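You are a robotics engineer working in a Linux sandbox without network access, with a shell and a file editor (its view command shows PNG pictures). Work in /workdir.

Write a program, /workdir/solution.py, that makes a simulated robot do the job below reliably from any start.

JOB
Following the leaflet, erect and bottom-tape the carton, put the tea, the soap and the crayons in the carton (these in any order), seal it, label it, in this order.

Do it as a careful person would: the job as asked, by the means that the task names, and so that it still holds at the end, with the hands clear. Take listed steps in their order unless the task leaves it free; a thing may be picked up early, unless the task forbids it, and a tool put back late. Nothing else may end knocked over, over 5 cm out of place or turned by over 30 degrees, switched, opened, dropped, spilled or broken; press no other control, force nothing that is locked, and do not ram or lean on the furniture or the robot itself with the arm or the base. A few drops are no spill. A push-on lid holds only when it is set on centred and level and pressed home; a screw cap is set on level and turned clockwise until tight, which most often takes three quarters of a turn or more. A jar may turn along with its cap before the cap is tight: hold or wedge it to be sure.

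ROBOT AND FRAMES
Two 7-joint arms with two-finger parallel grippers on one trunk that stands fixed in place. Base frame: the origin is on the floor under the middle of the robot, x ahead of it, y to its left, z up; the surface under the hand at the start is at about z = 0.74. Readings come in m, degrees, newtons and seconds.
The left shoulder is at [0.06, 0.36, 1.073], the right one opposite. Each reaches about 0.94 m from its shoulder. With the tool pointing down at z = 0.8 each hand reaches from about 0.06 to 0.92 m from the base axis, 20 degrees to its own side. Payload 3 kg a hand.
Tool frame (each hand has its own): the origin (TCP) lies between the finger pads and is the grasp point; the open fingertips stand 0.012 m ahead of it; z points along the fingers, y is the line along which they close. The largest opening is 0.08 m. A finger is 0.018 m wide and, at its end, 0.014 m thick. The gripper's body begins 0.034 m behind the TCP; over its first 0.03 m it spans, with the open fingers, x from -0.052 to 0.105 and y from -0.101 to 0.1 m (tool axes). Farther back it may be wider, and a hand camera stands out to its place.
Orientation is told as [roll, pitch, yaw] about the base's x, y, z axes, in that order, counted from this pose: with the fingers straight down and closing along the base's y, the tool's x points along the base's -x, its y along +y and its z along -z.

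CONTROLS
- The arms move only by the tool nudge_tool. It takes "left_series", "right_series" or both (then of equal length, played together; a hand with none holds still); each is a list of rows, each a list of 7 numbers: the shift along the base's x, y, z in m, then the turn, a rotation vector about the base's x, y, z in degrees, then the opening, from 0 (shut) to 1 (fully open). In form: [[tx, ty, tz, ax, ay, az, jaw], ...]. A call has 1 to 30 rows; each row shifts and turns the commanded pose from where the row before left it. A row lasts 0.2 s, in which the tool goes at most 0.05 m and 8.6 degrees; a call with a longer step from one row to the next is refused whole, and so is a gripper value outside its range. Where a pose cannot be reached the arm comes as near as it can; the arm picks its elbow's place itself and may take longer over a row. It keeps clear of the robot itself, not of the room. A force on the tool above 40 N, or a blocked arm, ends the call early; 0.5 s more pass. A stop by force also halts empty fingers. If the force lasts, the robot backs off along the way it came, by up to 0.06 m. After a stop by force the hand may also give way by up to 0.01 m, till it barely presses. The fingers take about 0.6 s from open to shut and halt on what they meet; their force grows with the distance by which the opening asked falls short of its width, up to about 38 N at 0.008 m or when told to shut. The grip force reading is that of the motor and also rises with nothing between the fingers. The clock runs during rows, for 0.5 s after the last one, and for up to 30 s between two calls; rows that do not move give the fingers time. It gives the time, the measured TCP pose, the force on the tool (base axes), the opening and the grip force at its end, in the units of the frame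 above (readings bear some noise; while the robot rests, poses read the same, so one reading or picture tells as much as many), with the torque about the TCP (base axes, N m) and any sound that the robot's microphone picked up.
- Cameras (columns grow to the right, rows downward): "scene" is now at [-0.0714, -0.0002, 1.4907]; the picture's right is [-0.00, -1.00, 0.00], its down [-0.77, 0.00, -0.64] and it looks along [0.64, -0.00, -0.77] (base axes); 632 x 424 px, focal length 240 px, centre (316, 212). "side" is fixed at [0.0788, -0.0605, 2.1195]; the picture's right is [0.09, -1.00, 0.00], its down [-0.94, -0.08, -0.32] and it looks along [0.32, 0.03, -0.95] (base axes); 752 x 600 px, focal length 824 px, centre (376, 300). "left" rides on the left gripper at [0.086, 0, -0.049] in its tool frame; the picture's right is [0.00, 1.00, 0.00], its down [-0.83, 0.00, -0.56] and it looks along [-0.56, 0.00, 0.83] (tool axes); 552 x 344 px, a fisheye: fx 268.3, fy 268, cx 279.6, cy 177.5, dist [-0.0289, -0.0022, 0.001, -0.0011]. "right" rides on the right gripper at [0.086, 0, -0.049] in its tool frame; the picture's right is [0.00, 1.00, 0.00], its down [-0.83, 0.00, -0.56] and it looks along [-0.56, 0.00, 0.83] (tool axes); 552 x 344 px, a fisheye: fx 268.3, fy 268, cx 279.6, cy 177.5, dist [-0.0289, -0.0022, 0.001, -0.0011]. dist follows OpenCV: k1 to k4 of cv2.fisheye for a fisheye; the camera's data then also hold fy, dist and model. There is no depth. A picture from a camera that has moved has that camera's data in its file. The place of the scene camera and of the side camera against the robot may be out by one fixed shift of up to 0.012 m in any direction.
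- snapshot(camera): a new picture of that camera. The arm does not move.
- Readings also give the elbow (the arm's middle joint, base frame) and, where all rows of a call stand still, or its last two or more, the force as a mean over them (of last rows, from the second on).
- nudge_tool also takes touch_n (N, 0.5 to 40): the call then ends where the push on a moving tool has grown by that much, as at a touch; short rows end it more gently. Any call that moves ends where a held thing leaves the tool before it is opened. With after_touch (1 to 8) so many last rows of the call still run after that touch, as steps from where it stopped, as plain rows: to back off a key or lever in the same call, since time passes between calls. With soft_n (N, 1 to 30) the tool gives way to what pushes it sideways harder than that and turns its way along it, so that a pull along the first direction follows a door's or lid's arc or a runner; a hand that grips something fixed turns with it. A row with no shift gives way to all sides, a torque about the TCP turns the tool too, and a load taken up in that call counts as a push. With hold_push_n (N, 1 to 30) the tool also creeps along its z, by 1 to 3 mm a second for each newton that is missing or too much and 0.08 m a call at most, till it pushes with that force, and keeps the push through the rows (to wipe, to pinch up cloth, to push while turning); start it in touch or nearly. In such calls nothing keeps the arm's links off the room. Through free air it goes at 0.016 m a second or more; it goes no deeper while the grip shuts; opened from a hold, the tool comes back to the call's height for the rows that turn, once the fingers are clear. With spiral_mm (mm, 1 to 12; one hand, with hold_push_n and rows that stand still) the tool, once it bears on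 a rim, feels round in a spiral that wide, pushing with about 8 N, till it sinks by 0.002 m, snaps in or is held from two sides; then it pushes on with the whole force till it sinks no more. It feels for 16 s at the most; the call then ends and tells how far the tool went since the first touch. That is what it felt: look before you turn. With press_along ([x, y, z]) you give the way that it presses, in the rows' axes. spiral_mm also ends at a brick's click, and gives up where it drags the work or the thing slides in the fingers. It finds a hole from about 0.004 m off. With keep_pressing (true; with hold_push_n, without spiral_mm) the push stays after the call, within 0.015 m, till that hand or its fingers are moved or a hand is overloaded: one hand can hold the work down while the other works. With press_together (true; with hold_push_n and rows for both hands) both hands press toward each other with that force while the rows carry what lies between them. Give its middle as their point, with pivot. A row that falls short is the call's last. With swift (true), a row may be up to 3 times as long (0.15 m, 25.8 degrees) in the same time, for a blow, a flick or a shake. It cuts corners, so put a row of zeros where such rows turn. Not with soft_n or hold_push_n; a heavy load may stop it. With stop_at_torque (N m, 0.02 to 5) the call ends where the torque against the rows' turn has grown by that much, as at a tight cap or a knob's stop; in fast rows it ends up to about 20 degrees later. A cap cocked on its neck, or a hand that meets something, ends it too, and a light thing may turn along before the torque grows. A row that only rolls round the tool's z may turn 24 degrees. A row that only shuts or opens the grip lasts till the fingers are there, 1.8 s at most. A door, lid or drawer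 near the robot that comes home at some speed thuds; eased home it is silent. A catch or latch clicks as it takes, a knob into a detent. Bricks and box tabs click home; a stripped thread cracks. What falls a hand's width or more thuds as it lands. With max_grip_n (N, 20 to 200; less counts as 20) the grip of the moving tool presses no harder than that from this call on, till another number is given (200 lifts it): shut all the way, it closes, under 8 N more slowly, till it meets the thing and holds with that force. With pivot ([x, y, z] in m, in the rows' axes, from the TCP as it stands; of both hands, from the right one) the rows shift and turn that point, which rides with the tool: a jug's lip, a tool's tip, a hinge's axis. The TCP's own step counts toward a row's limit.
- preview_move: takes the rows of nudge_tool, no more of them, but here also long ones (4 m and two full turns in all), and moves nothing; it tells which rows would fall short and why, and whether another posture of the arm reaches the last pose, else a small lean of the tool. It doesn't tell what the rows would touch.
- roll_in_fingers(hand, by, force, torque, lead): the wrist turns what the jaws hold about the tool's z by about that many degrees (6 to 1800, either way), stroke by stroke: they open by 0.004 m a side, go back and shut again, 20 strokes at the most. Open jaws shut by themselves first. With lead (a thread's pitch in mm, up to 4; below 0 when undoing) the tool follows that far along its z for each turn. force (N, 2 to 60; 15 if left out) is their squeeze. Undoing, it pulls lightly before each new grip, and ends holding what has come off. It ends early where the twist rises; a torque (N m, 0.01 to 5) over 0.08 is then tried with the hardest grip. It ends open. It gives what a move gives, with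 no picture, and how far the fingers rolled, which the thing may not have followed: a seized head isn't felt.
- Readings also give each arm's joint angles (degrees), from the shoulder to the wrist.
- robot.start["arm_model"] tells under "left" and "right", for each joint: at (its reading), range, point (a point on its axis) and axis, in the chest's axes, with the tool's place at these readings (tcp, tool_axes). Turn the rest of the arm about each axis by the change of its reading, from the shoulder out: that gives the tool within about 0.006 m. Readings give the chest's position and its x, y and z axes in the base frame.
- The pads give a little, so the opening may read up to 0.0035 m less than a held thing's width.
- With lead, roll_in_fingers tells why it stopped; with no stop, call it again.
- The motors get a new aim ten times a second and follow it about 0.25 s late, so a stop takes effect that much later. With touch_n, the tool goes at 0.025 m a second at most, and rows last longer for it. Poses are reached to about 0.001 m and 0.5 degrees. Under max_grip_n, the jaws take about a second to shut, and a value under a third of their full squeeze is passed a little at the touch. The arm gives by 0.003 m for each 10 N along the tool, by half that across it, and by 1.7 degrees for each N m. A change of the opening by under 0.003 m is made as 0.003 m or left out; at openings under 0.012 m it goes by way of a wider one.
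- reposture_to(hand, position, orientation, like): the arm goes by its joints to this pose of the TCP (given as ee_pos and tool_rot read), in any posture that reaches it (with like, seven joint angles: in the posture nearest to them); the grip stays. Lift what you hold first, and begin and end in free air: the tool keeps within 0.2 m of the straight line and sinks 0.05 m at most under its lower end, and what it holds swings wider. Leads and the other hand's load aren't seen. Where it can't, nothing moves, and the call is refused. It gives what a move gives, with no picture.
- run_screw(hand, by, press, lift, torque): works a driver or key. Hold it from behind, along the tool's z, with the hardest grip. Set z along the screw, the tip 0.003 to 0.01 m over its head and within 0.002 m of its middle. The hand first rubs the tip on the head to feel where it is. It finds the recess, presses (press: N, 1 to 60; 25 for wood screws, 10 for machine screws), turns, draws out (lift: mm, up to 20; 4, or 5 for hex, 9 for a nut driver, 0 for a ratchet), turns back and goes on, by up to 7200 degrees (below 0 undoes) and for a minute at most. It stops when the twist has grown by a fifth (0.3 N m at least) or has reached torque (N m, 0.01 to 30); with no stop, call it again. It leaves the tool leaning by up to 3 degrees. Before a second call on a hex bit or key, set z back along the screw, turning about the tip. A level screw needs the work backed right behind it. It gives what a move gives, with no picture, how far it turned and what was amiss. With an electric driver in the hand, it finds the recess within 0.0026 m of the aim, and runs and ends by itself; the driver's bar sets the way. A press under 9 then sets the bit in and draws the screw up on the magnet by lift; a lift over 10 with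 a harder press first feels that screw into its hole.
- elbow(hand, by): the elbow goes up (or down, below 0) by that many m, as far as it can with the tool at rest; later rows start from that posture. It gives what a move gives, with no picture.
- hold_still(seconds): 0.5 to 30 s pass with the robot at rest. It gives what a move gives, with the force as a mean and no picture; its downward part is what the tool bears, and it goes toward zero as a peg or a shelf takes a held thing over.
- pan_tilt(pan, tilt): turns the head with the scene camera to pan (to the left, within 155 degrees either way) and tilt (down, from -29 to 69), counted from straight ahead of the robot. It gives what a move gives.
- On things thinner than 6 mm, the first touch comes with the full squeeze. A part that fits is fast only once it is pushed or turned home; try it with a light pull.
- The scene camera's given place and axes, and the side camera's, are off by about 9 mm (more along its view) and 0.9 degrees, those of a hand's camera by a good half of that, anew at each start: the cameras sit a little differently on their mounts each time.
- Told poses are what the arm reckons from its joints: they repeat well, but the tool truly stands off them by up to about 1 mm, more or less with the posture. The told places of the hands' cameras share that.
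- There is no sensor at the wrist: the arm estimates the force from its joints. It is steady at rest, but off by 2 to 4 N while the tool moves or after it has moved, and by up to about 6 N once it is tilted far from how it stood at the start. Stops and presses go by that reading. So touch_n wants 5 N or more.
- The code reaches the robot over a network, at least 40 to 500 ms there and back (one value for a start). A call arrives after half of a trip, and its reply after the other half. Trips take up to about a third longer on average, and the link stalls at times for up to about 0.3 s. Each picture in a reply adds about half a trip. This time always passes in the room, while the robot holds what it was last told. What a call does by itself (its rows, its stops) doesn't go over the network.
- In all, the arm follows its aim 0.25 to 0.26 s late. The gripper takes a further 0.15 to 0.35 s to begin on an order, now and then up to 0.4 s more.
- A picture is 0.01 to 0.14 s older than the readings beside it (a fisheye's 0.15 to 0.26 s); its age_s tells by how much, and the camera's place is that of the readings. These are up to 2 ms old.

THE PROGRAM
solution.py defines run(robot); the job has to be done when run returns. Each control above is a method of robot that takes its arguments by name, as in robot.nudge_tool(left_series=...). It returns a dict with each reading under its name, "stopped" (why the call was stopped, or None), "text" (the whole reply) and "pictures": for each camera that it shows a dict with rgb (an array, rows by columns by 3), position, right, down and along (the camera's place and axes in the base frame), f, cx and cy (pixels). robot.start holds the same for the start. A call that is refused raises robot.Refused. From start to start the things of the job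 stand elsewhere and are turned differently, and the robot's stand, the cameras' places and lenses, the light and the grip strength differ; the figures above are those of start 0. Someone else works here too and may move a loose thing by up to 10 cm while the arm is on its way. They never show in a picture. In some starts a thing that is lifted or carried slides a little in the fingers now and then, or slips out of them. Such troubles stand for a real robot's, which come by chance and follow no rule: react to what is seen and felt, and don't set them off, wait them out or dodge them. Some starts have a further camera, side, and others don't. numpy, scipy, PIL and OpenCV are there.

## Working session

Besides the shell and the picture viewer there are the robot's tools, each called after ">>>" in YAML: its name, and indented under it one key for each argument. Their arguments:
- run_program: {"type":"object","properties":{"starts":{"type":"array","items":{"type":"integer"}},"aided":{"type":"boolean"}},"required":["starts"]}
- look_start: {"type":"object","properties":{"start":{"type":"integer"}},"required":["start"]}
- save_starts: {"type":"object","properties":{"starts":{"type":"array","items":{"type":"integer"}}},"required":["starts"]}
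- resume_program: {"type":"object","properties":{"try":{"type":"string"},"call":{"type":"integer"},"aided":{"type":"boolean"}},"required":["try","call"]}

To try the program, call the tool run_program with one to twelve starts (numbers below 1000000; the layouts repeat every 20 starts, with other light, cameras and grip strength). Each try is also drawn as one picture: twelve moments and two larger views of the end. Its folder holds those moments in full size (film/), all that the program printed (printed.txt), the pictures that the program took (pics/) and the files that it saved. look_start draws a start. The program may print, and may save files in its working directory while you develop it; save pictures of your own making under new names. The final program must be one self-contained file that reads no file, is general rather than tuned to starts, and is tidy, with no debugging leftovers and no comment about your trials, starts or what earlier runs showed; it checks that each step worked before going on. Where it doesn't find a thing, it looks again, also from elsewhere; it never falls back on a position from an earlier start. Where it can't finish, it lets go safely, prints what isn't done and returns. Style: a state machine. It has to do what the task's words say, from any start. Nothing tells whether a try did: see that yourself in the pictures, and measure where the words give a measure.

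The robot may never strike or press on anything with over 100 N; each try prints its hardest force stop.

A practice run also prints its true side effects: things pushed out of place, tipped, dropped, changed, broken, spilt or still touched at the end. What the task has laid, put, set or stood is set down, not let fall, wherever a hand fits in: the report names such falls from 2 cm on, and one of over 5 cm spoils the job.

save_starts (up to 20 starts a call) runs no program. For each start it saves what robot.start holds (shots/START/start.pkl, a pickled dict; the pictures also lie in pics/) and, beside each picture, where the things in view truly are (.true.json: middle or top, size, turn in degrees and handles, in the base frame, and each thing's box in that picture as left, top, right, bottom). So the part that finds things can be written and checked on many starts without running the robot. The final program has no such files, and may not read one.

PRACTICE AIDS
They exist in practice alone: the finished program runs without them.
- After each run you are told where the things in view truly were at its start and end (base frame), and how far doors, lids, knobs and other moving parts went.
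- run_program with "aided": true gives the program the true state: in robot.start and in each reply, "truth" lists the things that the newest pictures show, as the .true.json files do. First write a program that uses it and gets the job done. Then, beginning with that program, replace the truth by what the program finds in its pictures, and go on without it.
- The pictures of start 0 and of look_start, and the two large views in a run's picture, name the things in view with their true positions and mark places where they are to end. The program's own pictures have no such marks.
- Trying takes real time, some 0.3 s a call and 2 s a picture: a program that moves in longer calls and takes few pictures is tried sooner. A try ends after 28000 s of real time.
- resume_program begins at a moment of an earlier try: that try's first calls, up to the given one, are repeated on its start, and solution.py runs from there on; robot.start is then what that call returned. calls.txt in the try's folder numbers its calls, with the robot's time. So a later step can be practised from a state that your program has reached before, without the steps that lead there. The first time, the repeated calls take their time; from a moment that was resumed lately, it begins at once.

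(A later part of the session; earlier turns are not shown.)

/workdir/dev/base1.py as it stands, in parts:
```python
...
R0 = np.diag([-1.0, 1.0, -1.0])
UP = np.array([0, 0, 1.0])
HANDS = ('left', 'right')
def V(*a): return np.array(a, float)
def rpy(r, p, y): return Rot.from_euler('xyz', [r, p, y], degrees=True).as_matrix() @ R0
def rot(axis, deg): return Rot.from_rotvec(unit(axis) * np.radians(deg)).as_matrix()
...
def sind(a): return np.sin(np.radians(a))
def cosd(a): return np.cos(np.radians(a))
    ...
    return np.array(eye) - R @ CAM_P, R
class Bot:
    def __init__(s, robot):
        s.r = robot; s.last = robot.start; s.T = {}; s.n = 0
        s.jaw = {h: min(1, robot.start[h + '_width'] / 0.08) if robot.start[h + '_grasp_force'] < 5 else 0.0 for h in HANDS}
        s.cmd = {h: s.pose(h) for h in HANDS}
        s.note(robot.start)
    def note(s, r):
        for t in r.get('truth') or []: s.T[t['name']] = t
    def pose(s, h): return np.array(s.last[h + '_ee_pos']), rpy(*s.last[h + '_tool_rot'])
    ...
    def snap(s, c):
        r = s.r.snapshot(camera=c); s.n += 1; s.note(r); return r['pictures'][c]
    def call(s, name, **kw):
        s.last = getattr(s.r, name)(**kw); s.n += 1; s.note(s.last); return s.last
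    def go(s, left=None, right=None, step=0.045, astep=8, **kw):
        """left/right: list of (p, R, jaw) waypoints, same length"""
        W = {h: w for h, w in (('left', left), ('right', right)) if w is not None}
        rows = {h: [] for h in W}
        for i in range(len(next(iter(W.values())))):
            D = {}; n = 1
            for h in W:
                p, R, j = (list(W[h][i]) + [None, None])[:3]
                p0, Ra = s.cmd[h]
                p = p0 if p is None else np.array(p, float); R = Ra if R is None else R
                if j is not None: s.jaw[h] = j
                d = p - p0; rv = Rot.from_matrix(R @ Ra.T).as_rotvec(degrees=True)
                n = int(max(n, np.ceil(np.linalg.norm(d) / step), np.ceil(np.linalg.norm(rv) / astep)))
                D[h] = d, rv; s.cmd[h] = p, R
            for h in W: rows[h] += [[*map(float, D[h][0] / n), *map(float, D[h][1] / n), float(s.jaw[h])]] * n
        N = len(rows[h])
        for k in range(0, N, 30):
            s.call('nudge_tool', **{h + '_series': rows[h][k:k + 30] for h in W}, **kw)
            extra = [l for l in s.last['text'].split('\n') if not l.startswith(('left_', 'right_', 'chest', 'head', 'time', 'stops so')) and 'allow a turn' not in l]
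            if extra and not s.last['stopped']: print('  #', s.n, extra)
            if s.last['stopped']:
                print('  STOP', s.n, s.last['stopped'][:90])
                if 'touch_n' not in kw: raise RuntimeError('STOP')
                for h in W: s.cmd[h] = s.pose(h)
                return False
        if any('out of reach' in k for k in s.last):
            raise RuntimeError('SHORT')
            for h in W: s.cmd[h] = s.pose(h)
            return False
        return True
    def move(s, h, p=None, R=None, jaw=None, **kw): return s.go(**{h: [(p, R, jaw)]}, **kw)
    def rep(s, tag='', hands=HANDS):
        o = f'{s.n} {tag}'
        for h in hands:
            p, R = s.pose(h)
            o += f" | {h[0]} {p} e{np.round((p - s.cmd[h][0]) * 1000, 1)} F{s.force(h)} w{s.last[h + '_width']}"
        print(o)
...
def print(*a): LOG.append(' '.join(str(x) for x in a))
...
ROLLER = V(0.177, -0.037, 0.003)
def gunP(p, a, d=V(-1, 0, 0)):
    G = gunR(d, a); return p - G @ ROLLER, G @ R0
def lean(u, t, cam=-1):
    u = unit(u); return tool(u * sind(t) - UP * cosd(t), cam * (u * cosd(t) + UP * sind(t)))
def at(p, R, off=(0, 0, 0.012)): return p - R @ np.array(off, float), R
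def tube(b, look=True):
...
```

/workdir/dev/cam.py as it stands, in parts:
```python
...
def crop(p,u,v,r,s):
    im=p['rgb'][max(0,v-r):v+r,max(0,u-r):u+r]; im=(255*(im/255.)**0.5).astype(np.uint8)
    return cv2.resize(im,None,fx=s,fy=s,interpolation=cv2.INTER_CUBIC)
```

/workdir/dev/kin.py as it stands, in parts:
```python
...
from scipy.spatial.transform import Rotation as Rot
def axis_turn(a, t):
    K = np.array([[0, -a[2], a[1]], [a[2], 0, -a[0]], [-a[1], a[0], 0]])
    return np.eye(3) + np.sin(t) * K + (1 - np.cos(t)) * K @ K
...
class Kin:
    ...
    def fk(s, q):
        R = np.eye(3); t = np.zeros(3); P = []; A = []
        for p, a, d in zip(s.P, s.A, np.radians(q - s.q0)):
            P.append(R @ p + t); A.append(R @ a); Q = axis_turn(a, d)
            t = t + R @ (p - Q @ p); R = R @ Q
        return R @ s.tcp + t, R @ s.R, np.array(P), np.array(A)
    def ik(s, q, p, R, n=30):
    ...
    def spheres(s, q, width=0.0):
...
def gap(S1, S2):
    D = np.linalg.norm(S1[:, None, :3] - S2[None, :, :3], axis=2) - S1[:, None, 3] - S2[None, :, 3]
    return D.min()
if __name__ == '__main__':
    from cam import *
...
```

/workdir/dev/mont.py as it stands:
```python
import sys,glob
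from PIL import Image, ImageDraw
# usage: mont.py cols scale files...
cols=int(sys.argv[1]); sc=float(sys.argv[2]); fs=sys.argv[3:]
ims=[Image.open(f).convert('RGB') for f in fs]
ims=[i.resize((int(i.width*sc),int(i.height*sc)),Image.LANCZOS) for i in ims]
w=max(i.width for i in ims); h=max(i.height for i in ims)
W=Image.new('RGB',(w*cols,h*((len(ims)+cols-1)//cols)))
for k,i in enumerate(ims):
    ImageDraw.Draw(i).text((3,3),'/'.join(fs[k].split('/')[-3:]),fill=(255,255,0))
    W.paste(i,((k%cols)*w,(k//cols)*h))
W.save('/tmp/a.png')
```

```bash
cd /workdir; bash L; bash S 4
```

```text
/workdir/runs/030_start10
   tube [0.56  0.098 0.861] yaw -176.9 th 86.9  bb=-40 fb=-34 lb=54 rb=54
5 0 | r [0.5605 0.1104 0.9268] e[0.5 0.4 3.3] F[-1.3  1.8  8.7] w0.0795
   tube [0.5613 0.098  0.861 ] yaw -176.9 th 87.1  bb=-40 fb=-34 lb=85 rb=85
6 0.015 | r [0.5609 0.1104 0.9112] e[0.9 0.4 2.7] F[0.8 2.7 9.4] w0.0799
   tube [0.5615 0.098  0.861 ] yaw -176.9 th 87.2  bb=-40 fb=-34 lb=103 rb=103
7 0.025 | r [0.5604 0.1104 0.9019] e[0.4 0.4 3.4] F[-2.1  0.8 10.1] w0.0799
   tube [0.5615 0.098  0.861 ] yaw -176.9 th 87.2  bb=-40 fb=-34 lb=113 rb=113
8 0.03 | r [0.5608 0.1105 0.8968] e[0.8 0.5 3.3] F[-1.6  1.4  9.8] w0.0799
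   tube [0.5615 0.098  0.861 ] yaw -176.9 th 87.2  bb=-40 fb=-34 lb=118 rb=118
9 0.035 | r [0.5605 0.1101 0.8917] e[0.5 0.1 3.2] F[-1.1  0.5 10.1] w0.0799
   tube [0.5615 0.098  0.861 ] yaw -176.9 th 87.2  bb=-40 fb=-34 lb=122 rb=123
10 0.04 | r [0.5603 0.1103 0.8863] e[0.3 0.3 2.8] F[-0.6  1.1  9.4] w0.0795
   tube [0.5615 0.098  0.861 ] yaw -176.9 th 87.2  bb=-40 fb=-34 lb=127 rb=127
   tube [0.5605 0.0977 0.861 ] yaw -176.9 th 87.3  bb=-40 fb=-34 lb=76 rb=76
17 (-55, -40, -20, 0) | l [0.5598 0.1828 0.9705] e[-0.7  0.4 -0.6] F[ 2.7  3.  -0.7] w0.0 | r [0.5615 0.0118 0.9699] e[ 1.  -1.1 -1.2] F[-0.9 -3.8  0.7] w0.0
   tube [0.561  0.09   0.8662] yaw -176.9 th 89.3  bb=10 fb=-4 lb=76 rb=76
18 (10,) | l [0.5603 0.1738 0.9714] e[-0.2  1.2  0. ] F[ 0.8  4.9 -0.2] w0.0 | r [0.5617 0.0211 0.9699] e[ 1.2 -1.6 -1.5] F[-1.5 -6.6 -0.2] w0.0
   tube [0.561  0.098  0.8668] yaw -177.5 th 89.9 [-0.      0.02   -0.9998] bb=12 fb=12 lb=76 rb=76
19 (20,) | l [0.562  0.1727 0.9702] e[1.5 9.7 0.2] F[ 1.8 21.8 -0.3] w0.0 | r [0.564  0.022  0.9679] e[  3.5 -10.3  -2.1] F[ -1.7 -21.4   0.4] w0.0
   tube [0.5631 0.099  0.865 ] yaw -176.9 th 89.9 [-0.      0.03   -0.9996] bb=13 fb=13 lb=76 rb=76
20 (30,) | l [0.5635 0.1719 0.9676] e[ 3.  18.1  0.7] F[ 1.2 34.8  0.1] w0.0 | r [0.5666 0.0224 0.9671] e[  6.1 -19.1   0.2] F[ -0.9 -35.1   3. ] w0.0
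   tube [0.5657 0.0973 0.8619] yaw -176.6 th 89.9  bb=14 fb=14 lb=77 rb=77
  STOP 21 stopped in row 2 (right hand): the force on the tool passed its limit at 44 N (the reading
Traceback (most recent call last):
  File "solution.py", line 80, in run
    try: main(Bot(robot))
         ~~~~^^^^^^^^^^^^
  File "solution.py", line 121, in main
    b.go(left=[Sp(1, a) for a in A], right=[Sp(-1, a) for a in A], step=0.008); b.rep(A); tube(b, 0)
    ~~~~^^^^^^^^^^^^^^^^^^^^^^^^^^^^^^^^^^^^^^^^^^^^^^^^^^^^^^^^^^^^^^^^^^^^^^
  File "solution.py", line 58, in go
    if 'touch_n' not in kw: raise RuntimeError('STOP')
                            ^^^^^^^^^^^^^^^^^^^^^^^^^^
RuntimeError: STOP
```

```bash
cd /workdir/dev; cat > e21.py <<'EOF'
def main(b):
    b.move('right', V(0.55, -0.1, 1.05))
    c, xc, th = tube(b); A_ = -xc; N = np.cross(UP, A_)
    P = lambda d: at(c - 0.042 * N + UP * (0.1715 - d), lean(N, 5))
    def Sp(s, a, t, cam, r=0.052, dz=0):
        return at(c + s * N * (0.07 - r * sind(a) + 0.0035 * cosd(a)) + UP * (0.172 + dz + r * cosd(a) + 0.0035 * sind(a)), lean(-s * N, t, cam), (-0.008 * cam * np.clip((a + t - 90) / 20, -1, 1), 0, 0.012)) + (0.0,)
    SL = lambda a, dz=0: Sp(1, a, np.interp(a, (-40, 0, 60), (85, 70, 62)), 1, dz=dz)
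    SR = lambda a, dz=0: Sp(-1, a, np.interp(a, (-40, 0, 60), (85, 70, 62)), 1, dz=dz)
    out = lambda s, w: (w[0] + s * N * 0.04 + UP * 0.07,) + w[1:]
    b.go(left=[(None, rpy(0, 0, 0)), out(1, SL(-55)), SL(-55)], right=[P(-0.1), P(-0.07), P(-0.06)])
    b.move('right', *P(0.008), step=0.01); tube(b, 0)
    for A in ((-40, -20, 0), (15, 30), (45, 60), (75, 88)):
        b.go(left=[SL(a) for a in A], step=0.008); b.rep(A); tube(b, 0)
    b.go(left=[SL(90, -0.007)]); b.rep(); tube(b)
    b.go(right=[P(-0.1), (P(-0.12)[0] - N * 0.14,), (None, rpy(0, 0, 0)), out(-1, SR(-55)), SR(-55)])
    for A in ((-40, -20, 0), (15, 30), (45, 60), (75, 88)):
        b.go(right=[SR(a) for a in A], step=0.008); b.rep(A); tube(b, 0)
    b.go(right=[SR(90, -0.007)]); b.rep(); b.call('hold_still', seconds=8); tube(b)
    A = (75, 60, 45, 30, 10)
    b.go(left=[SL(a) for a in A] + [(c + 0.25 * N + 0.33 * UP,), (None, rpy(0, 0, 0), 0.7)], right=[SR(a) for a in A] + [(c - 0.25 * N + 0.33 * UP,), (None, rpy(0, 0, 0), 0.5)]); tube(b)
EOF
cat base1.py e21.py > ../solution.py; sed -n 89,93p ../runs/030_start10/calls.txt
```

```text
89 126.8 s nudge_tool
90 135.3 s hold_still
91 135.4 s snapshot
92 137.6 s nudge_tool
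93 143.6 s nudge_tool
```

>>> resume_program:
  try: "030_start10"
  call: 92
  aided: true

```text
start 10: the program ran to its end; ended at 165 s after 14 calls; force stops 1, the hardest at 40 N; side effects: return box front bottom is still touched; picture: runs/031_start10/film.png
truly, at the start (base frame, m): tea middle [0.734, -0.096, 0.77], turned 19.0 degrees; carton inside top [0.594, 0.245, 0.813], turned -88.0 degrees; soap middle [0.515, -0.2, 0.757], turned -90.0 degrees; crayons middle [0.497, -0.355, 0.754], turned -38.0 degrees; return waybill middle [0.665, -0.24, 0.815], turned -90.0 degrees; carton left bottom flap middle [0.555, 0.274, 0.748], turned to 0.0 degrees (shut 90.0, open 0.0); carton front bottom flap middle [0.552, 0.244, 0.742], turned to 0.0 degrees (shut 90.0, open 0.0); carton left wall middle [0.637, 0.277, 0.748], turned to 2.0 degrees (shut 90.0, open 0.0); carton back bottom flap middle [0.557, 0.104, 0.751], turned to 0.0 degrees (shut 90.0, open 0.0); label feeder middle [0.691, -0.24, 0.777], turned -90.0 degrees; carton right bottom flap middle [0.562, 0.074, 0.744], turned to -0.0 degrees (shut 90.0, open 0.0); red tape gun middle [0.634, 0.454, 0.769], turned 10.0 degrees; carton back wall middle [0.644, 0.107, 0.751], turned to 178.0 degrees (shut 90.0, open 0.0); carton left top flap middle [0.72, 0.28, 0.748], turned to 0.0 degrees (shut 90.0, open 0.0); carton front top flap middle [0.725, 0.25, 0.742], turned to 0.0 degrees (shut 90.0, open 0.0); carton right wall middle [0.645, 0.077, 0.744], turned to 2.0 degrees (shut 90.0, open 0.0)
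truly, at the end (base frame, m): carton middle [0.561, 0.151, 0.861], turned -177.0 degrees; tea middle [0.734, -0.096, 0.77], turned 19.0 degrees; carton inside top [0.565, 0.079, 0.906], turned -177.0 degrees; soap middle [0.515, -0.2, 0.757], turned -90.0 degrees; crayons middle [0.497, -0.355, 0.754], turned -38.0 degrees; return waybill middle [0.665, -0.24, 0.815], turned -90.0 degrees; carton front bottom flap middle [0.563, 0.116, 0.914], turned to 87.3 degrees (shut 90.0, open 0.0); carton back bottom flap middle [0.564, -0.015, 0.94], turned to -39.0 degrees (shut 90.0, open 0.0); carton left bottom flap middle [0.628, 0.085, 0.908], turned to 89.6 degrees (shut 90.0, open 0.0); carton right bottom flap middle [0.496, 0.074, 0.909], turned to 89.4 degrees (shut 90.0, open 0.0); carton back wall middle [0.562, 0.007, 0.861], turned to 92.8 degrees (shut 90.0, open 0.0); carton right wall middle [0.46, 0.073, 0.861], turned to 87.2 degrees (shut 90.0, open 0.0); carton left wall middle [0.663, 0.085, 0.861], turned to 87.2 degrees (shut 90.0, open 0.0); carton front top flap middle [0.561, 0.15, 0.775], turned to 1.3 degrees (shut 90.0, open 0.0); carton right top flap middle [0.46, 0.074, 0.779], turned to 0.4 degrees (shut 90.0, open 0.0); carton left top flap middle [0.664, 0.085, 0.779], turned to -1.2 degrees (shut 90.0, open 0.0)
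truly, parts that move: carton left bottom flap turns from 90 (shut) to 0 (open) degrees: 0 at the start, 0 to 127 on the way, 89.6 at the end; carton front bottom flap turns from 90 (shut) to 0 (open) degrees: 0 at the start, -34.3 to 90.5 on the way, 87.3 at the end; carton left wall turns from 90 (shut) to 0 (open) degrees: 2 at the start, 2 to 87.3 on the way, 87.2 at the end; carton back bottom flap turns from 90 (shut) to 0 (open) degrees: 0 at the start, -39.9 to 0 on the way, -39 at the end; carton right bottom flap turns from 90 (shut) to 0 (open) degrees: -0 at the start, -0 to 127.8 on the way, 89.4 at the end; carton back wall turns from 90 (shut) to 0 (open) degrees: 178 at the start, 92.7 to 178 on the way, 92.8 at the end; carton left top flap turns from 90 (shut) to 0 (open) degrees: 0 at the start, -1.3 to 0 on the way, -1.2 at the end; carton front top flap turns from 90 (shut) to 0 (open) degrees: 0 at the start, 0 to 2.9 on the way, 1.3 at the end
```

```bash
cd /workdir; bash L; bash S 4
```

```text
/workdir/runs/031_start10
   tube [0.5605 0.0977 0.861 ] yaw -176.9 th 87.3  bb=-40 fb=-34 lb=76 rb=76
   tube [0.5602 0.0977 0.861 ] yaw -176.9 th 87.2  bb=-40 fb=-34 lb=97 rb=97
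6 (-40, -20, 0) | l [0.555  0.1879 0.9617] e[-0.8  2.8  1.1] F[0.2 2.9 0.6] w0.0 | r [0.5638 0.0538 0.9162] e[ 1.  -0.9  0.7] F[ 0.  -2.2  5. ] w0.0795
   tube [0.5605 0.0957 0.8628] yaw -176.9 th 87.2 [-0.      0.02   -0.9998] bb=-40 fb=-6 lb=99 rb=98
7 (15, 30) | l [0.5566 0.1575 0.9663] e[-0.8  2.9  0.4] F[ 1.2  3.1 -0.3] w0.0 | r [0.5638 0.0539 0.9161] e[ 1.  -0.8  0.6] F[ 0.4 -2.4  4.9] w0.0795
   tube [0.5607 0.0916 0.866 ] yaw -177.2 th 87.2 [-0.      0.0698 -0.9976] bb=-40 fb=19 lb=100 rb=100
8 (45, 60) | l [0.5577 0.1358 0.9559] e[-1.   4.6  2.2] F[0.1 7.5 5.6] w0.0 | r [0.5639 0.0531 0.9175] e[ 1.1 -1.6  2. ] F[-0.7 -5.1  6.3] w0.0795
   tube [0.5615 0.079  0.8629] yaw -176.9 th 87.2 [-0.      0.04   -0.9992] bb=-38 fb=39 lb=96 rb=96 bt=11
9 (75, 88) | l [0.5586 0.1251 0.9333] e[-0.6  2.5  3.3] F[-0.5  2.4  8.6] w0.0 | r [0.5635 0.0541 0.9171] e[ 0.7 -0.6  1.6] F[ 0.3 -3.1  5.6] w0.0795
   tube [0.5614 0.0783 0.8599] yaw -176.6 th 87.2  bb=-39 fb=78 lb=96 rb=96 bt=14
10  | l [0.5588 0.1249 0.9262] e[-0.4  2.4  5. ] F[-1.   2.5 14.2] w0.0 | r [0.5634 0.0542 0.9168] e[ 0.6 -0.5  1.3] F[ 0.7 -2.8  5.3] w0.0795
   tube [0.5615 0.079  0.8602] yaw -176.9 th 87.2  bb=-40 fb=90 lb=96 rb=96 bt=14
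  STOP 14 stopped in row 6 (right hand): the force on the tool passed its limit at 40 N (the reading
Traceback (most recent call last):
  File "solution.py", line 80, in run
    try: main(Bot(robot))
         ~~~~^^^^^^^^^^^^
  File "solution.py", line 119, in main
    b.go(right=[P(-0.1), (P(-0.12)[0] - N * 0.14,), (None, rpy(0, 0, 0)), out(-1, SR(-55)), SR(-55)])
    ~~~~^^^^^^^^^^^^^^^^^^^^^^^^^^^^^^^^^^^^^^^^^^^^^^^^^^^^^^^^^^^^^^^^^^^^^^^^^^^^^^^^^^^^^^^^^^^^^
  File "solution.py", line 58, in go
    if 'touch_n' not in kw: raise RuntimeError('STOP')
                            ^^^^^^^^^^^^^^^^^^^^^^^^^^
RuntimeError: STOP
```

View /tmp/a.png

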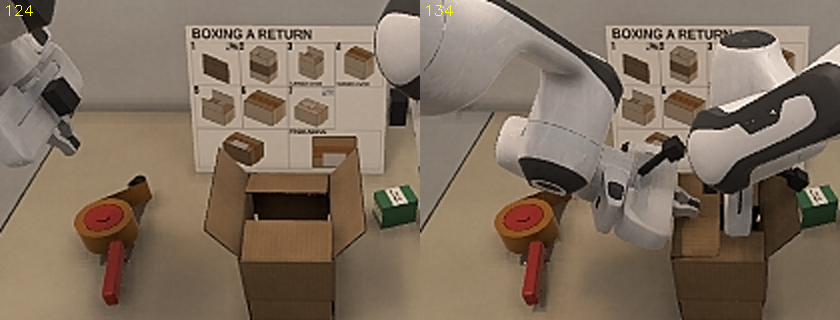

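```bash
cd /workdir/dev; python3 - <<'EOF'
s=open('base1.py').read(); k=open('kin.py').read()
k=k[k.index('def axis_turn'):k.index("if __name__")]
s=s.replace("class Bot:",k+"class Bot:")
s=s.replace("        s.note(robot.start)\n","        s.note(robot.start); s.kin = {h: Kin(robot.start, h) for h in HANDS} if 'arm_model' in robot.start else None; s.mingap = -0.004\n")
s=s.replace("        N = len(rows[h])\n","""        N = len(rows[h])
        if s.kin:
            q = {h: np.array(s.last[h + '_joint angles']) for h in HANDS}; c = {h: s.kin[h].fk(q[h])[:2] for h in HANDS}; G = []
            for i in range(N):
                for h in W:
                    r = np.array(rows[h][i]); c[h] = c[h][0] + r[:3], Rot.from_rotvec(r[3:6], degrees=True).as_matrix() @ c[h][1]; q[h], e = s.kin[h].ik(q[h], *c[h])
                G.append(gap(*[s.kin[h].spheres(q[h], 0.08 * (rows[h][i][6] if h in W else s.jaw[h])) for h in HANDS]))
            if min(G) < 0.012: print('  gap', s.n + 1, round(min(G), 3), 'row', np.argmin(G), 'of', N)
            if min(G) < s.mingap: raise RuntimeError('GAP')
""")
open('base1.py','w').write(s)
EOF
cat > e21.py <<'EOF'
def main(b):
    print(b.kin is not None)
    c, xc, th = tube(b); A_ = -xc; N = np.cross(UP, A_)
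    P = lambda d: at(c - 0.045 * N + UP * (0.1715 - d), lean(N, 0))
    def Sp(s, a, t, cam, dz=0):
        r = np.interp(a, (-30, 50), (0.066, 0.05))
        return at(c + s * N * (0.07 - r * sind(a) + 0.0035 * cosd(a)) + UP * (0.172 + dz + r * cosd(a) + 0.0035 * sind(a)), lean(-s * N, t, cam), (-0.008 * cam * np.clip((a + t - 90) / 20, -1, 1), 0, 0.012)) + (0.0,)
    SL = lambda a, dz=0: Sp(1, a, np.interp(a, (-40, 0, 60), (85, 70, 62)), 1, dz=dz)
    SR = lambda a, dz=0: Sp(-1, a, np.interp(a, (-40, 0, 60), (85, 70, 62)), 1, dz=dz)
    out = lambda s, w: (w[0] + s * N * 0.04 + UP * 0.07,) + w[1:]
    b.go(left=[(None, rpy(0, 0, 0)), out(1, SL(-55)), SL(-55)], right=[P(-0.1) + (1,), P(-0.07), P(-0.06)])
    b.move('right', *P(0.02), step=0.01); tube(b, 0)
    for A in ((-40, -20, 0), (15, 30), (45, 60), (75, 88)):
        b.go(left=[SL(a) for a in A], step=0.008); b.rep(A); tube(b, 0)
    b.go(left=[SL(90, -0.007)]); b.rep(); c, xc, th = tube(b)
    b.go(right=[P(-0.1), (P(-0.12)[0] - N * 0.25,), (None, rpy(0, 0, 0)), (None, SR(-55)[1]), out(-1, SR(-55)), SR(-55)])
    for A in ((-40, -20, 0), (15, 30), (45, 60), (75, 88)):
        b.go(right=[SR(a) for a in A], step=0.008); b.rep(A); tube(b, 0)
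    b.go(right=[SR(90, -0.007)]); b.rep(); b.call('hold_still', seconds=8); tube(b)
    A = (75, 60, 45, 30, 10)
    b.go(left=[SL(a) for a in A] + [(c + 0.25 * N + 0.33 * UP,), (None, rpy(0, 0, 0), 0.7)], right=[SR(a) for a in A] + [(c - 0.25 * N + 0.33 * UP,), (None, rpy(0, 0, 0), 0.5)]); tube(b)
EOF
cat base1.py e21.py > ../solution.py
```

```text
(no output)
```

>>> resume_program:
  try: "029_start10"
  call: 79
  aided: true

```text
start 10: the program ran to its end; ended at 166 s after 24 calls; force stops 0; side effects: none; picture: runs/032_start10/film.png
truly, at the start (base frame, m): tea middle [0.734, -0.096, 0.77], turned 19.0 degrees; carton inside top [0.594, 0.245, 0.813], turned -88.0 degrees; soap middle [0.515, -0.2, 0.757], turned -90.0 degrees; crayons middle [0.497, -0.355, 0.754], turned -38.0 degrees; return waybill middle [0.665, -0.24, 0.815], turned -90.0 degrees; carton left bottom flap middle [0.555, 0.274, 0.748], turned to 0.0 degrees (shut 90.0, open 0.0); carton front bottom flap middle [0.552, 0.244, 0.742], turned to 0.0 degrees (shut 90.0, open 0.0); carton left wall middle [0.637, 0.277, 0.748], turned to 2.0 degrees (shut 90.0, open 0.0); carton back bottom flap middle [0.557, 0.104, 0.751], turned to 0.0 degrees (shut 90.0, open 0.0); label feeder middle [0.691, -0.24, 0.777], turned -90.0 degrees; carton right bottom flap middle [0.562, 0.074, 0.744], turned to -0.0 degrees (shut 90.0, open 0.0); red tape gun middle [0.634, 0.454, 0.769], turned 10.0 degrees; carton back wall middle [0.644, 0.107, 0.751], turned to 178.0 degrees (shut 90.0, open 0.0); carton left top flap middle [0.72, 0.28, 0.748], turned to 0.0 degrees (shut 90.0, open 0.0); carton front top flap middle [0.725, 0.25, 0.742], turned to 0.0 degrees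 (shut 90.0, open 0.0); carton right wall middle [0.645, 0.077, 0.744], turned to 2.0 degrees (shut 90.0, open 0.0)
truly, at the end (base frame, m): carton middle [0.545, 0.162, 0.861], turned -177.0 degrees; tea middle [0.734, -0.096, 0.77], turned 19.0 degrees; carton inside top [0.549, 0.09, 0.906], turned -177.0 degrees; soap middle [0.515, -0.2, 0.757], turned -90.0 degrees; crayons middle [0.497, -0.355, 0.754], turned -38.0 degrees; return waybill middle [0.665, -0.24, 0.815], turned -90.0 degrees; carton back bottom flap middle [0.547, 0.047, 0.934], turned to 52.0 degrees (shut 90.0, open 0.0); carton front bottom flap middle [0.546, 0.134, 0.934], turned to 52.7 degrees (shut 90.0, open 0.0); carton back wall middle [0.549, 0.018, 0.861], turned to 91.5 degrees (shut 90.0, open 0.0); carton left bottom flap middle [0.613, 0.095, 0.909], turned to 88.0 degrees (shut 90.0, open 0.0); carton right bottom flap middle [0.481, 0.086, 0.909], turned to 88.0 degrees (shut 90.0, open 0.0); label feeder middle [0.691, -0.24, 0.777], turned -90.0 degrees; carton left wall middle [0.649, 0.095, 0.861], turned to 88.5 degrees (shut 90.0, open 0.0); carton right wall middle [0.445, 0.085, 0.861], turned to 88.5 degrees (shut 90.0, open 0.0); carton front top flap middle [0.545, 0.161, 0.775], turned to 1.0 degrees (shut 90.0, open 0.0); carton back top flap middle [0.549, 0.02, 0.775], turned to 1.9 degrees (shut 90.0, open 0.0)
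truly, parts that move: carton left bottom flap turns from 90 (shut) to 0 (open) degrees: 0 at the start, 0 to 115.4 on the way, 88 at the end; carton front bottom flap turns from 90 (shut) to 0 (open) degrees: 0 at the start, -34.3 to 91 on the way, 52.7 at the end; carton left wall turns from 90 (shut) to 0 (open) degrees: 2 at the start, 2 to 88.5 on the way, 88.5 at the end; carton back bottom flap turns from 90 (shut) to 0 (open) degrees: 0 at the start, -39.6 to 90.5 on the way, 52 at the end; carton right bottom flap turns from 90 (shut) to 0 (open) degrees: -0 at the start, -0 to 105.7 on the way, 88 at the end; carton back wall turns from 90 (shut) to 0 (open) degrees: 178 at the start, 91.5 to 178 on the way, 91.5 at the end; carton left top flap turns from 90 (shut) to 0 (open) degrees: 0 at the start, -1.3 to 0 on the way, -1.2 at the end; carton front top flap turns from 90 (shut) to 0 (open) degrees: 0 at the start, 0 to 2.5 on the way, 1 at the end
```

```bash
cd /workdir; bash L; bash S 4
```

```text
/workdir/runs/032_start10
True
   tube [0.56  0.098 0.861] yaw -176.9 th 86.9  bb=-40 fb=-34 lb=54 rb=54
   tube [0.5505 0.0973 0.861 ] yaw -177.7 th 87.3  bb=-40 fb=-34 lb=112 rb=103
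5 (-40, -20, 0) | l [0.5555 0.1864 0.9691] e[0.2 1.  0.5] F[1.9 3.1 0.6] w0.0 | r [0.5635 0.0523 0.9066] e[ 1.1 -0.8  3.1] F[-0.5 -1.7  9.4] w0.0799
   tube [0.5505 0.0963 0.861 ] yaw -177.7 th 87.3  bb=-40 lb=114 rb=104 bt=3
6 (15, 30) | l [0.5573 0.1558 0.967 ] e[ 0.3  1.9 -0.6] F[ 1.2  4.7 -0.5] w0.0 | r [0.5637 0.0512 0.9061] e[ 1.3 -1.9  2.6] F[-1.2 -3.9  8.9] w0.0799
   tube [0.5509 0.0953 0.8628] yaw -177.8 th 87.2 [-0.      0.02   -0.9998] bb=-40 fb=28 lb=115 rb=105
7 (45, 60) | l [0.558  0.1354 0.9535] e[-0.1  2.2  0.8] F[1.3 6.4 3.8] w0.0 | r [0.5632 0.0507 0.9055] e[ 0.8 -2.4  2. ] F[-1.2 -4.4  6.5] w0.0792
   tube [0.5509 0.0913 0.8621] yaw -177.8 th 87.1 [-0.      0.02   -0.9998] bb=-40 fb=55 lb=115 rb=106 bt=5
8 (75, 88) | l [0.5588 0.1258 0.9317] e[0.2 0.8 1.8] F[0.2 2.2 4.6] w0.0 | r [0.5627 0.0517 0.9052] e[ 0.3 -1.4  1.7] F[-1.5 -1.7  5.7] w0.0795
   tube [0.5513 0.0903 0.861 ] yaw -177.8 th 87.1  bb=-40 fb=84 lb=115 rb=106 bt=7
9  | l [0.559  0.1249 0.926 ] e[0.4 0.1 4.8] F[-1.1  1.4 14.1] w0.0 | r [0.5626 0.052  0.9054] e[ 0.2 -1.1  1.9] F[-0.7 -1.6  5.5] w0.0795
   tube [0.5512 0.091  0.861 ] yaw -177.5 th 87.1  bb=-40 fb=91 lb=114 rb=106 bt=7
14 (-40, -20, 0) | l [0.5593 0.1253 0.9264] e[0.7 0.5 5.2] F[-0.9  2.3 16.3] w0.0 | r [0.5566 0.0031 0.9697] e[ 0.7 -0.5  1.1] F[ 1.  -5.4  3.2] w0.0
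   tube [0.5512 0.0913 0.861 ] yaw -177.8 th 87.2  fb=91 lb=101 rb=101 bt=7
15 (15, 30) | l [0.5594 0.1256 0.9265] e[0.8 0.8 5.3] F[-0.3  2.3 16.1] w0.0 | r [0.5548 0.0326 0.9674] e[ 0.6 -2.5 -0.2] F[ 0.9 -6.   0.7] w0.0
   tube [0.5512 0.0913 0.861 ] yaw -177.8 th 87.2  bb=27 fb=91 lb=100 rb=99 bt=7
16 (45, 60) | l [0.5594 0.1262 0.9263] e[0.8 1.4 5.1] F[ 0.   3.7 16.2] w0.0 | r [0.5542 0.0534 0.9539] e[ 1.1 -2.4  1.2] F[ 0.8 -5.8  4.9] w0.0
   tube [0.5512 0.0923 0.861 ] yaw -177.8 th 87.2  bb=55 fb=90 lb=98 rb=97 bt=7
17 (75, 88) | l [0.5594 0.126  0.9263] e[0.8 1.2 5.1] F[ 0.4  2.4 18.3] w0.0 | r [0.5534 0.0628 0.9322] e[ 0.8 -1.2  2.3] F[ 1.  -2.   6.9] w0.0
   tube [0.5512 0.0923 0.861 ] yaw -177.8 th 87.2  bb=84 fb=90 lb=97 rb=96 bt=7
18  | l [0.5594 0.126  0.9263] e[0.8 1.2 5.1] F[ 1.3  2.6 16.9] w0.0 | r [0.5533 0.0639 0.9264] e[ 0.7 -0.3  5.2] F[-2.  -1.8 13. ] w0.0
   tube [0.5512 0.0923 0.861 ] yaw -177.8 th 87.2  bb=90 fb=90 lb=90 rb=90
   tube [0.5471 0.0893 0.861 ] yaw -177.2 th 88.5  bb=52 fb=53 lb=88 rb=88
```

```bash
cd /workdir; ls runs/013_start10/pics/*.png; python3 dev/mont.py 3 1 runs/013_start10/pics/0*[1-9]_left.png runs/013_start10/pics/0[1-9]*_right.png
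```

```text
runs/013_start10/pics/000_left.png
runs/013_start10/pics/000_right.png
runs/013_start10/pics/000_scene.png
runs/013_start10/pics/000_side.png
runs/013_start10/pics/002_left.png
runs/013_start10/pics/005_left.png
runs/013_start10/pics/008_left.png
runs/013_start10/pics/013_scene.png
runs/013_start10/pics/015_right.png
runs/013_start10/pics/018_right.png
runs/013_start10/pics/020_scene.png
runs/013_start10/pics/021_side.png
```

View /tmp/a.png

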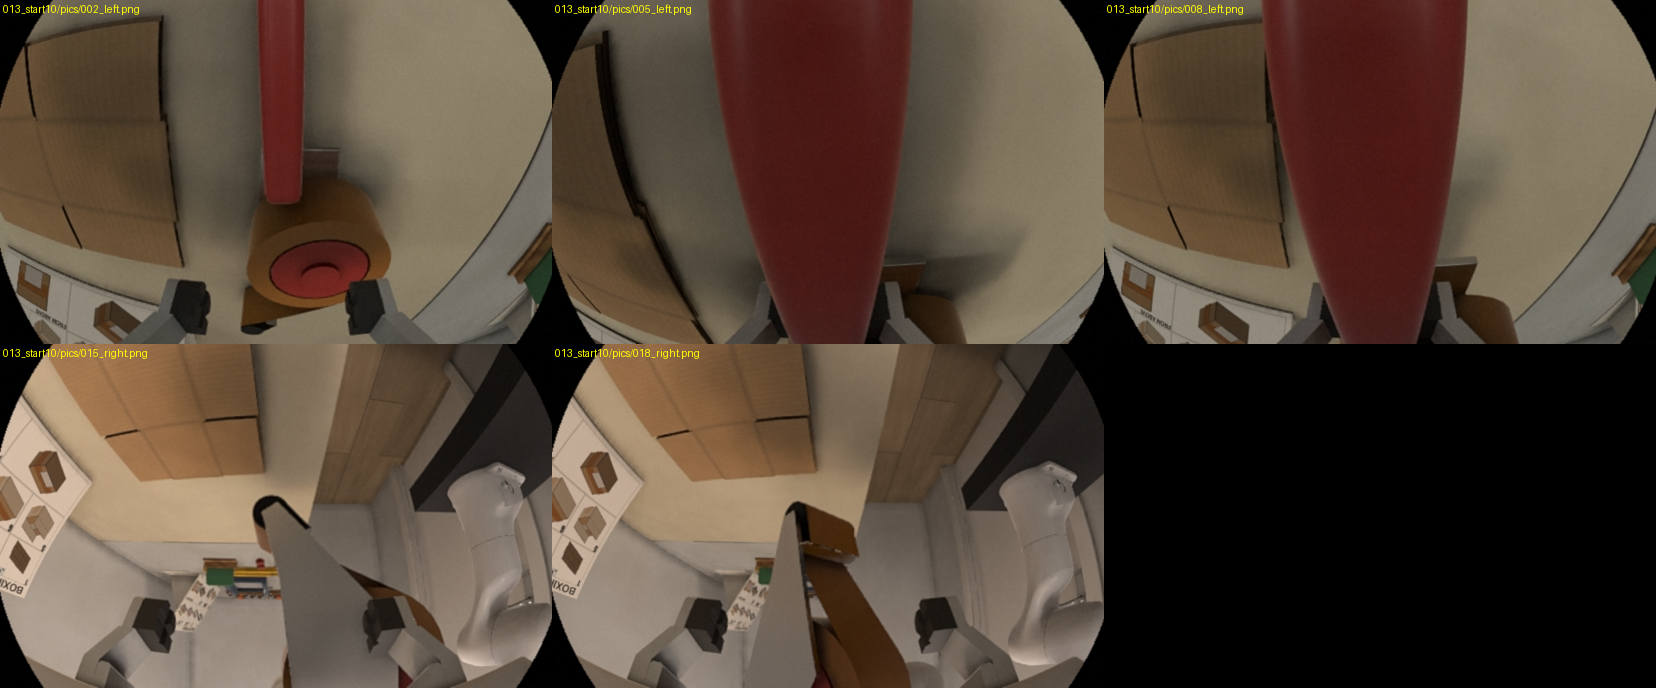

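```bash
cd /workdir/dev; cat > e22.py <<'EOF'
def main(b):
    c, xc, th = tube(b); A = -xc; N = np.cross(UP, A)
    g = V(0.634, 0.454, 0.769); G = rot(UP, 10); grip = V(-0.035, -0.016, -0.003); R = G @ R0
    b.go(left=[(g + G @ grip + UP * 0.2, R, 0.7), (g + G @ grip,)]); b.move('left', jaw=0.0)
    b.go(left=[(g + G @ grip + UP * 0.1,), (V(0.55, 0.42, 1.05),), (V(0.5, 0.42, 1.1), rpy(0, 0, -90)), gunP(c - 0.15 * A + 0.28 * N + 0.17 * UP, 100, -A), gunP(c - 0.15 * A + 0.17 * UP, 100, -A)])
    RH = lean(-A, 20); P = lambda d: at(c + 0.075 * A + UP * (0.1755 - d), RH, (0.008, 0, 0.012))
    b.go(right=[(V(0.62, -0.15, 1.05), rpy(0, 0, 90), 0.55), (None, RH), P(-0.09), P(-0.05)]); b.move('right', *P(0.007), step=0.008); b.rep(); tube(b)
    print(b.last['left_joint angles'], b.last['right_joint angles'])
    Q = lambda x, z, a=100: gunP(c + x * A + z * UP, a, -A)
    b.move('left', *Q(-0.125, 0.125)); b.rep()
    b.move('left', *Q(-0.105, 0.125), step=0.003, touch_n=6); b.rep(); p, R = b.pose('left'); x0 = (p + R @ R0 @ ROLLER - c) @ A; print('x0', x0); tube(b)
    for z in (0.14, 0.16, 0.175):
        b.move('left', *Q(x0, z), step=0.005); b.rep(z)
    tube(b)
    for a in (30, 60, 90):
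        b.move('left', *Q(x0 + 0.008 - 0.008 * cosd(a), 0.1755 + 0.008 * sind(a)), step=0.005); b.rep(a)
    for x in (-0.08, -0.05, -0.02):
        b.move('left', *Q(x, 0.1835), step=0.005); b.rep(x)
    tube(b); b.snap('right')
EOF
cat base1.py e22.py > ../solution.py
```

```text
(no output)
```

>>> resume_program:
  try: "032_start10"
  call: 101
  aided: true

```text
start 10: the program ran to its end; ended at 207 s after 26 calls; force stops 0; side effects: return box back bottom is still touched; return box front bottom is still touched; return gun is still touched; picture: runs/033_start10/film.png
truly, at the start (base frame, m): tea middle [0.734, -0.096, 0.77], turned 19.0 degrees; carton inside top [0.594, 0.245, 0.813], turned -88.0 degrees; soap middle [0.515, -0.2, 0.757], turned -90.0 degrees; crayons middle [0.497, -0.355, 0.754], turned -38.0 degrees; return waybill middle [0.665, -0.24, 0.815], turned -90.0 degrees; carton left bottom flap middle [0.555, 0.274, 0.748], turned to 0.0 degrees (shut 90.0, open 0.0); carton front bottom flap middle [0.552, 0.244, 0.742], turned to 0.0 degrees (shut 90.0, open 0.0); carton left wall middle [0.637, 0.277, 0.748], turned to 2.0 degrees (shut 90.0, open 0.0); carton back bottom flap middle [0.557, 0.104, 0.751], turned to 0.0 degrees (shut 90.0, open 0.0); label feeder middle [0.691, -0.24, 0.777], turned -90.0 degrees; carton right bottom flap middle [0.562, 0.074, 0.744], turned to -0.0 degrees (shut 90.0, open 0.0); red tape gun middle [0.634, 0.454, 0.769], turned 10.0 degrees; carton back wall middle [0.644, 0.107, 0.751], turned to 178.0 degrees (shut 90.0, open 0.0); carton left top flap middle [0.72, 0.28, 0.748], turned to 0.0 degrees (shut 90.0, open 0.0); carton front top flap middle [0.725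, 0.25, 0.742], turned to 0.0 degrees (shut 90.0, open 0.0); carton right wall middle [0.645, 0.077, 0.744], turned to 2.0 degrees (shut 90.0, open 0.0)
truly, at the end (base frame, m): carton middle [0.575, 0.163, 0.861], turned -176.0 degrees; tea middle [0.734, -0.096, 0.77], turned 19.0 degrees; carton inside top [0.58, 0.091, 0.906], turned -176.0 degrees; soap middle [0.515, -0.2, 0.757], turned -90.0 degrees; crayons middle [0.497, -0.355, 0.754], turned -38.0 degrees; return waybill middle [0.665, -0.24, 0.815], turned -90.0 degrees; carton left bottom flap middle [0.646, 0.096, 0.908], turned to 89.7 degrees (shut 90.0, open 0.0); carton back bottom flap middle [0.582, 0.055, 0.912], turned to 89.9 degrees (shut 90.0, open 0.0); carton front bottom flap middle [0.577, 0.127, 0.912], turned to 90.0 degrees (shut 90.0, open 0.0); red tape gun middle [0.439, 0.084, 1.054], turned 2.0 degrees; carton left wall middle [0.681, 0.099, 0.861], turned to 89.6 degrees (shut 90.0, open 0.0); carton back wall middle [0.584, 0.02, 0.861], turned to 90.4 degrees (shut 90.0, open 0.0); carton right bottom flap middle [0.514, 0.086, 0.908], turned to 89.7 degrees (shut 90.0, open 0.0); carton right wall middle [0.478, 0.084, 0.861], turned to 89.6 degrees (shut 90.0, open 0.0); carton left top flap middle [0.682, 0.099, 0.779], turned to -1.2 degrees (shut 90.0, open 0.0); carton front top flap middle [0.575, 0.162, 0.775], turned to 0.9 degrees (shut 90.0, open 0.0)
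truly, parts that move: carton left bottom flap turns from 90 (shut) to 0 (open) degrees: 0 at the start, 0 to 115.4 on the way, 89.7 at the end; carton front bottom flap turns from 90 (shut) to 0 (open) degrees: 0 at the start, -34.3 to 91 on the way, 90 at the end; carton left wall turns from 90 (shut) to 0 (open) degrees: 2 at the start, 2 to 89.6 on the way, 89.6 at the end; carton back bottom flap turns from 90 (shut) to 0 (open) degrees: 0 at the start, -39.6 to 90.5 on the way, 89.9 at the end; carton right bottom flap turns from 90 (shut) to 0 (open) degrees: -0 at the start, -0 to 105.7 on the way, 89.7 at the end; carton back wall turns from 90 (shut) to 0 (open) degrees: 178 at the start, 90.4 to 178 on the way, 90.4 at the end; carton left top flap turns from 90 (shut) to 0 (open) degrees: 0 at the start, -1.3 to 0 on the way, -1.2 at the end; carton front top flap turns from 90 (shut) to 0 (open) degrees: 0 at the start, 0 to 2.5 on the way, 0.9 at the end
```

```bash
cd /workdir; bash L; bash S 4
```

```text
/workdir/runs/033_start10
   tube [0.5471 0.0893 0.861 ] yaw -177.2 th 88.5  bb=52 fb=53 lb=88 rb=88
9  | l [0.3314 0.0763 1.077 ] e[ 1.   0.6 -0.9] F[ 2.5 -1.4 -3.9] w0.0218 | r [0.6182 0.0936 0.9279] e[-0.4  0.8  5.4] F[-0.6  2.3 13.6] w0.0432
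   tube [0.547 0.09  0.861] yaw -176.9 th 88.5  bb=90 fb=90 lb=90 rb=90
[31.2, -30.8, -9.8, 169.9, 107.2, 69.9, 26.3] [28.4, 54.2, 14.0, 55.7, 0.1, 87.3, -144.5]
12  | l [0.3565 0.0775 1.0317] e[ 1.2  0.6 -1.2] F[ 2.2 -0.5 -4.9] w0.0218 | r [0.6184 0.0938 0.9279] e[-0.2  1.   5.4] F[-1.6  1.6 13.4] w0.0432
  STOP 13 stopped in row 7 (left hand): the force on the tool changed by as much as was asked; the c
13  | l [0.3741 0.0778 1.0319] e[0. 0. 0.] F[ 1.3 -0.5 -4.2] w0.0218 | r [0.6194 0.0936 0.9314] e[0.8 0.8 8.9] F[0.2 2.2 6.7] w0.0439
x0 -0.10945948328222053
   tube [0.548 0.09  0.862] yaw -176.9 th 88.5  bb=86 fb=86 lb=90 rb=90
16 0.14 | l [0.3709 0.0778 1.048 ] e[0.  0.1 0.1] F[-1.  -0.6 -5.1] w0.0218 | r [0.6197 0.0936 0.9315] e[1.1 0.8 9. ] F[1.4 2.2 6.8] w0.0439
17 0.16 | l [0.3711 0.078  1.0676] e[ 0.2  0.3 -0.3] F[-0.6 -0.2 -5.5] w0.0218 | r [0.6198 0.0936 0.9315] e[1.2 0.8 9. ] F[1.1 2.1 7.7] w0.0439
18 0.175 | l [0.3708 0.0782 1.084 ] e[-0.1  0.5  1.1] F[-0.6 -0.7 -2.9] w0.0218 | r [0.619  0.0936 0.9314] e[0.4 0.8 8.9] F[-0.9  1.2  7.2] w0.0439
   tube [0.5477 0.09   0.8617] yaw -176.9 th 88.4  bb=86 fb=86 lb=90 rb=90
21 30 | l [0.3721 0.0782 1.0878] e[0.2 0.5 0.4] F[ 2.5 -0.9 -5. ] w0.0218 | r [0.6187 0.0938 0.9313] e[0.1 1.  8.8] F[-1.3  1.6  8.2] w0.0439
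22 60 | l [0.3753 0.078  1.0905] e[0.4 0.1 0.2] F[-1.4 -0.9 -5.1] w0.0218 | r [0.6193 0.0939 0.9312] e[0.7 1.1 8.7] F[0.4 2.1 7.6] w0.0439
  # 23 ['heard: rip']
23 90 | l [0.3781 0.0782 1.0919] e[-0.8  0.1  0.5] F[-4.4 -0.5 -3.3] w0.0218 | r [0.6201 0.0938 0.9312] e[1.5 1.  8.7] F[2.2 2.7 7.3] w0.0439
24 -0.08 | l [0.4001 0.0783 1.0923] e[-0.2 -0.8  0.9] F[-3.9 -1.4 -0.7] w0.0221 | r [0.6193 0.0933 0.9296] e[0.7 0.5 7.1] F[2.2 1.3 5.6] w0.0439
  # 25 ['heard: rip']
25 -0.05 | l [0.4313 0.0806 1.0926] e[1.1 0.  1.2] F[-0.2  0.2  3.6] w0.0218 | r [0.6184 0.0935 0.9284] e[-0.2  0.7  5.9] F[ 1.  -0.1  3.4] w0.0442
  gap 26 0.005 row 6 of 7
  # 26 ['left hand out of reach, approached as far as the arm can: row 6 (row 6: the arm would meet the other arm; short by 0.004 m and 0.0 degrees)', 'heard: rip']
Traceback (most recent call last):
  File "solution.py", line 140, in run
    try: main(Bot(robot))
         ~~~~^^^^^^^^^^^^
  File "solution.py", line 182, in main
    b.move('left', *Q(x, 0.1835), step=0.005); b.rep(x)
    ~~~~~~^^^^^^^^^^^^^^^^^^^^^^^^^^^^^^^^^^^
  File "solution.py", line 126, in move
    def move(s, h, p=None, R=None, jaw=None, **kw): return s.go(**{h: [(p, R, jaw)]}, **kw)
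                                                           ~~~~^^^^^^^^^^^^^^^^^^^^^^^^^^^^
  File "solution.py", line 122, in go
    raise RuntimeError('SHORT')
RuntimeError: SHORT
```

View /tmp/a.png

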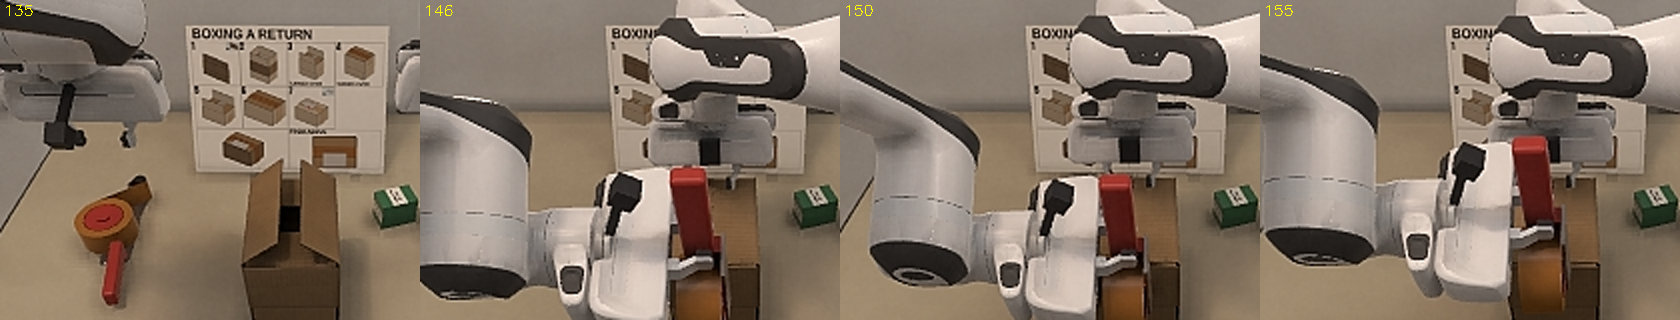

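```bash
cd /workdir; ls runs/033_start10/film; python3 - <<'EOF'
from PIL import Image
im=Image.open('/workdir/runs/033_start10/film.png'); print(im.size)
w,h=im.size
im.crop((0,int(h*0.58),w,h)).save('/tmp/a.png')
EOF
```

```text
00_113s.png
01_122s.png
02_130s.png
03_139s.png
04_147s.png
05_159s.png
06_176s.png
07_188s.png
08_191s.png
09_195s.png
10_200s.png
11_207s.png
(1280, 1000)
```

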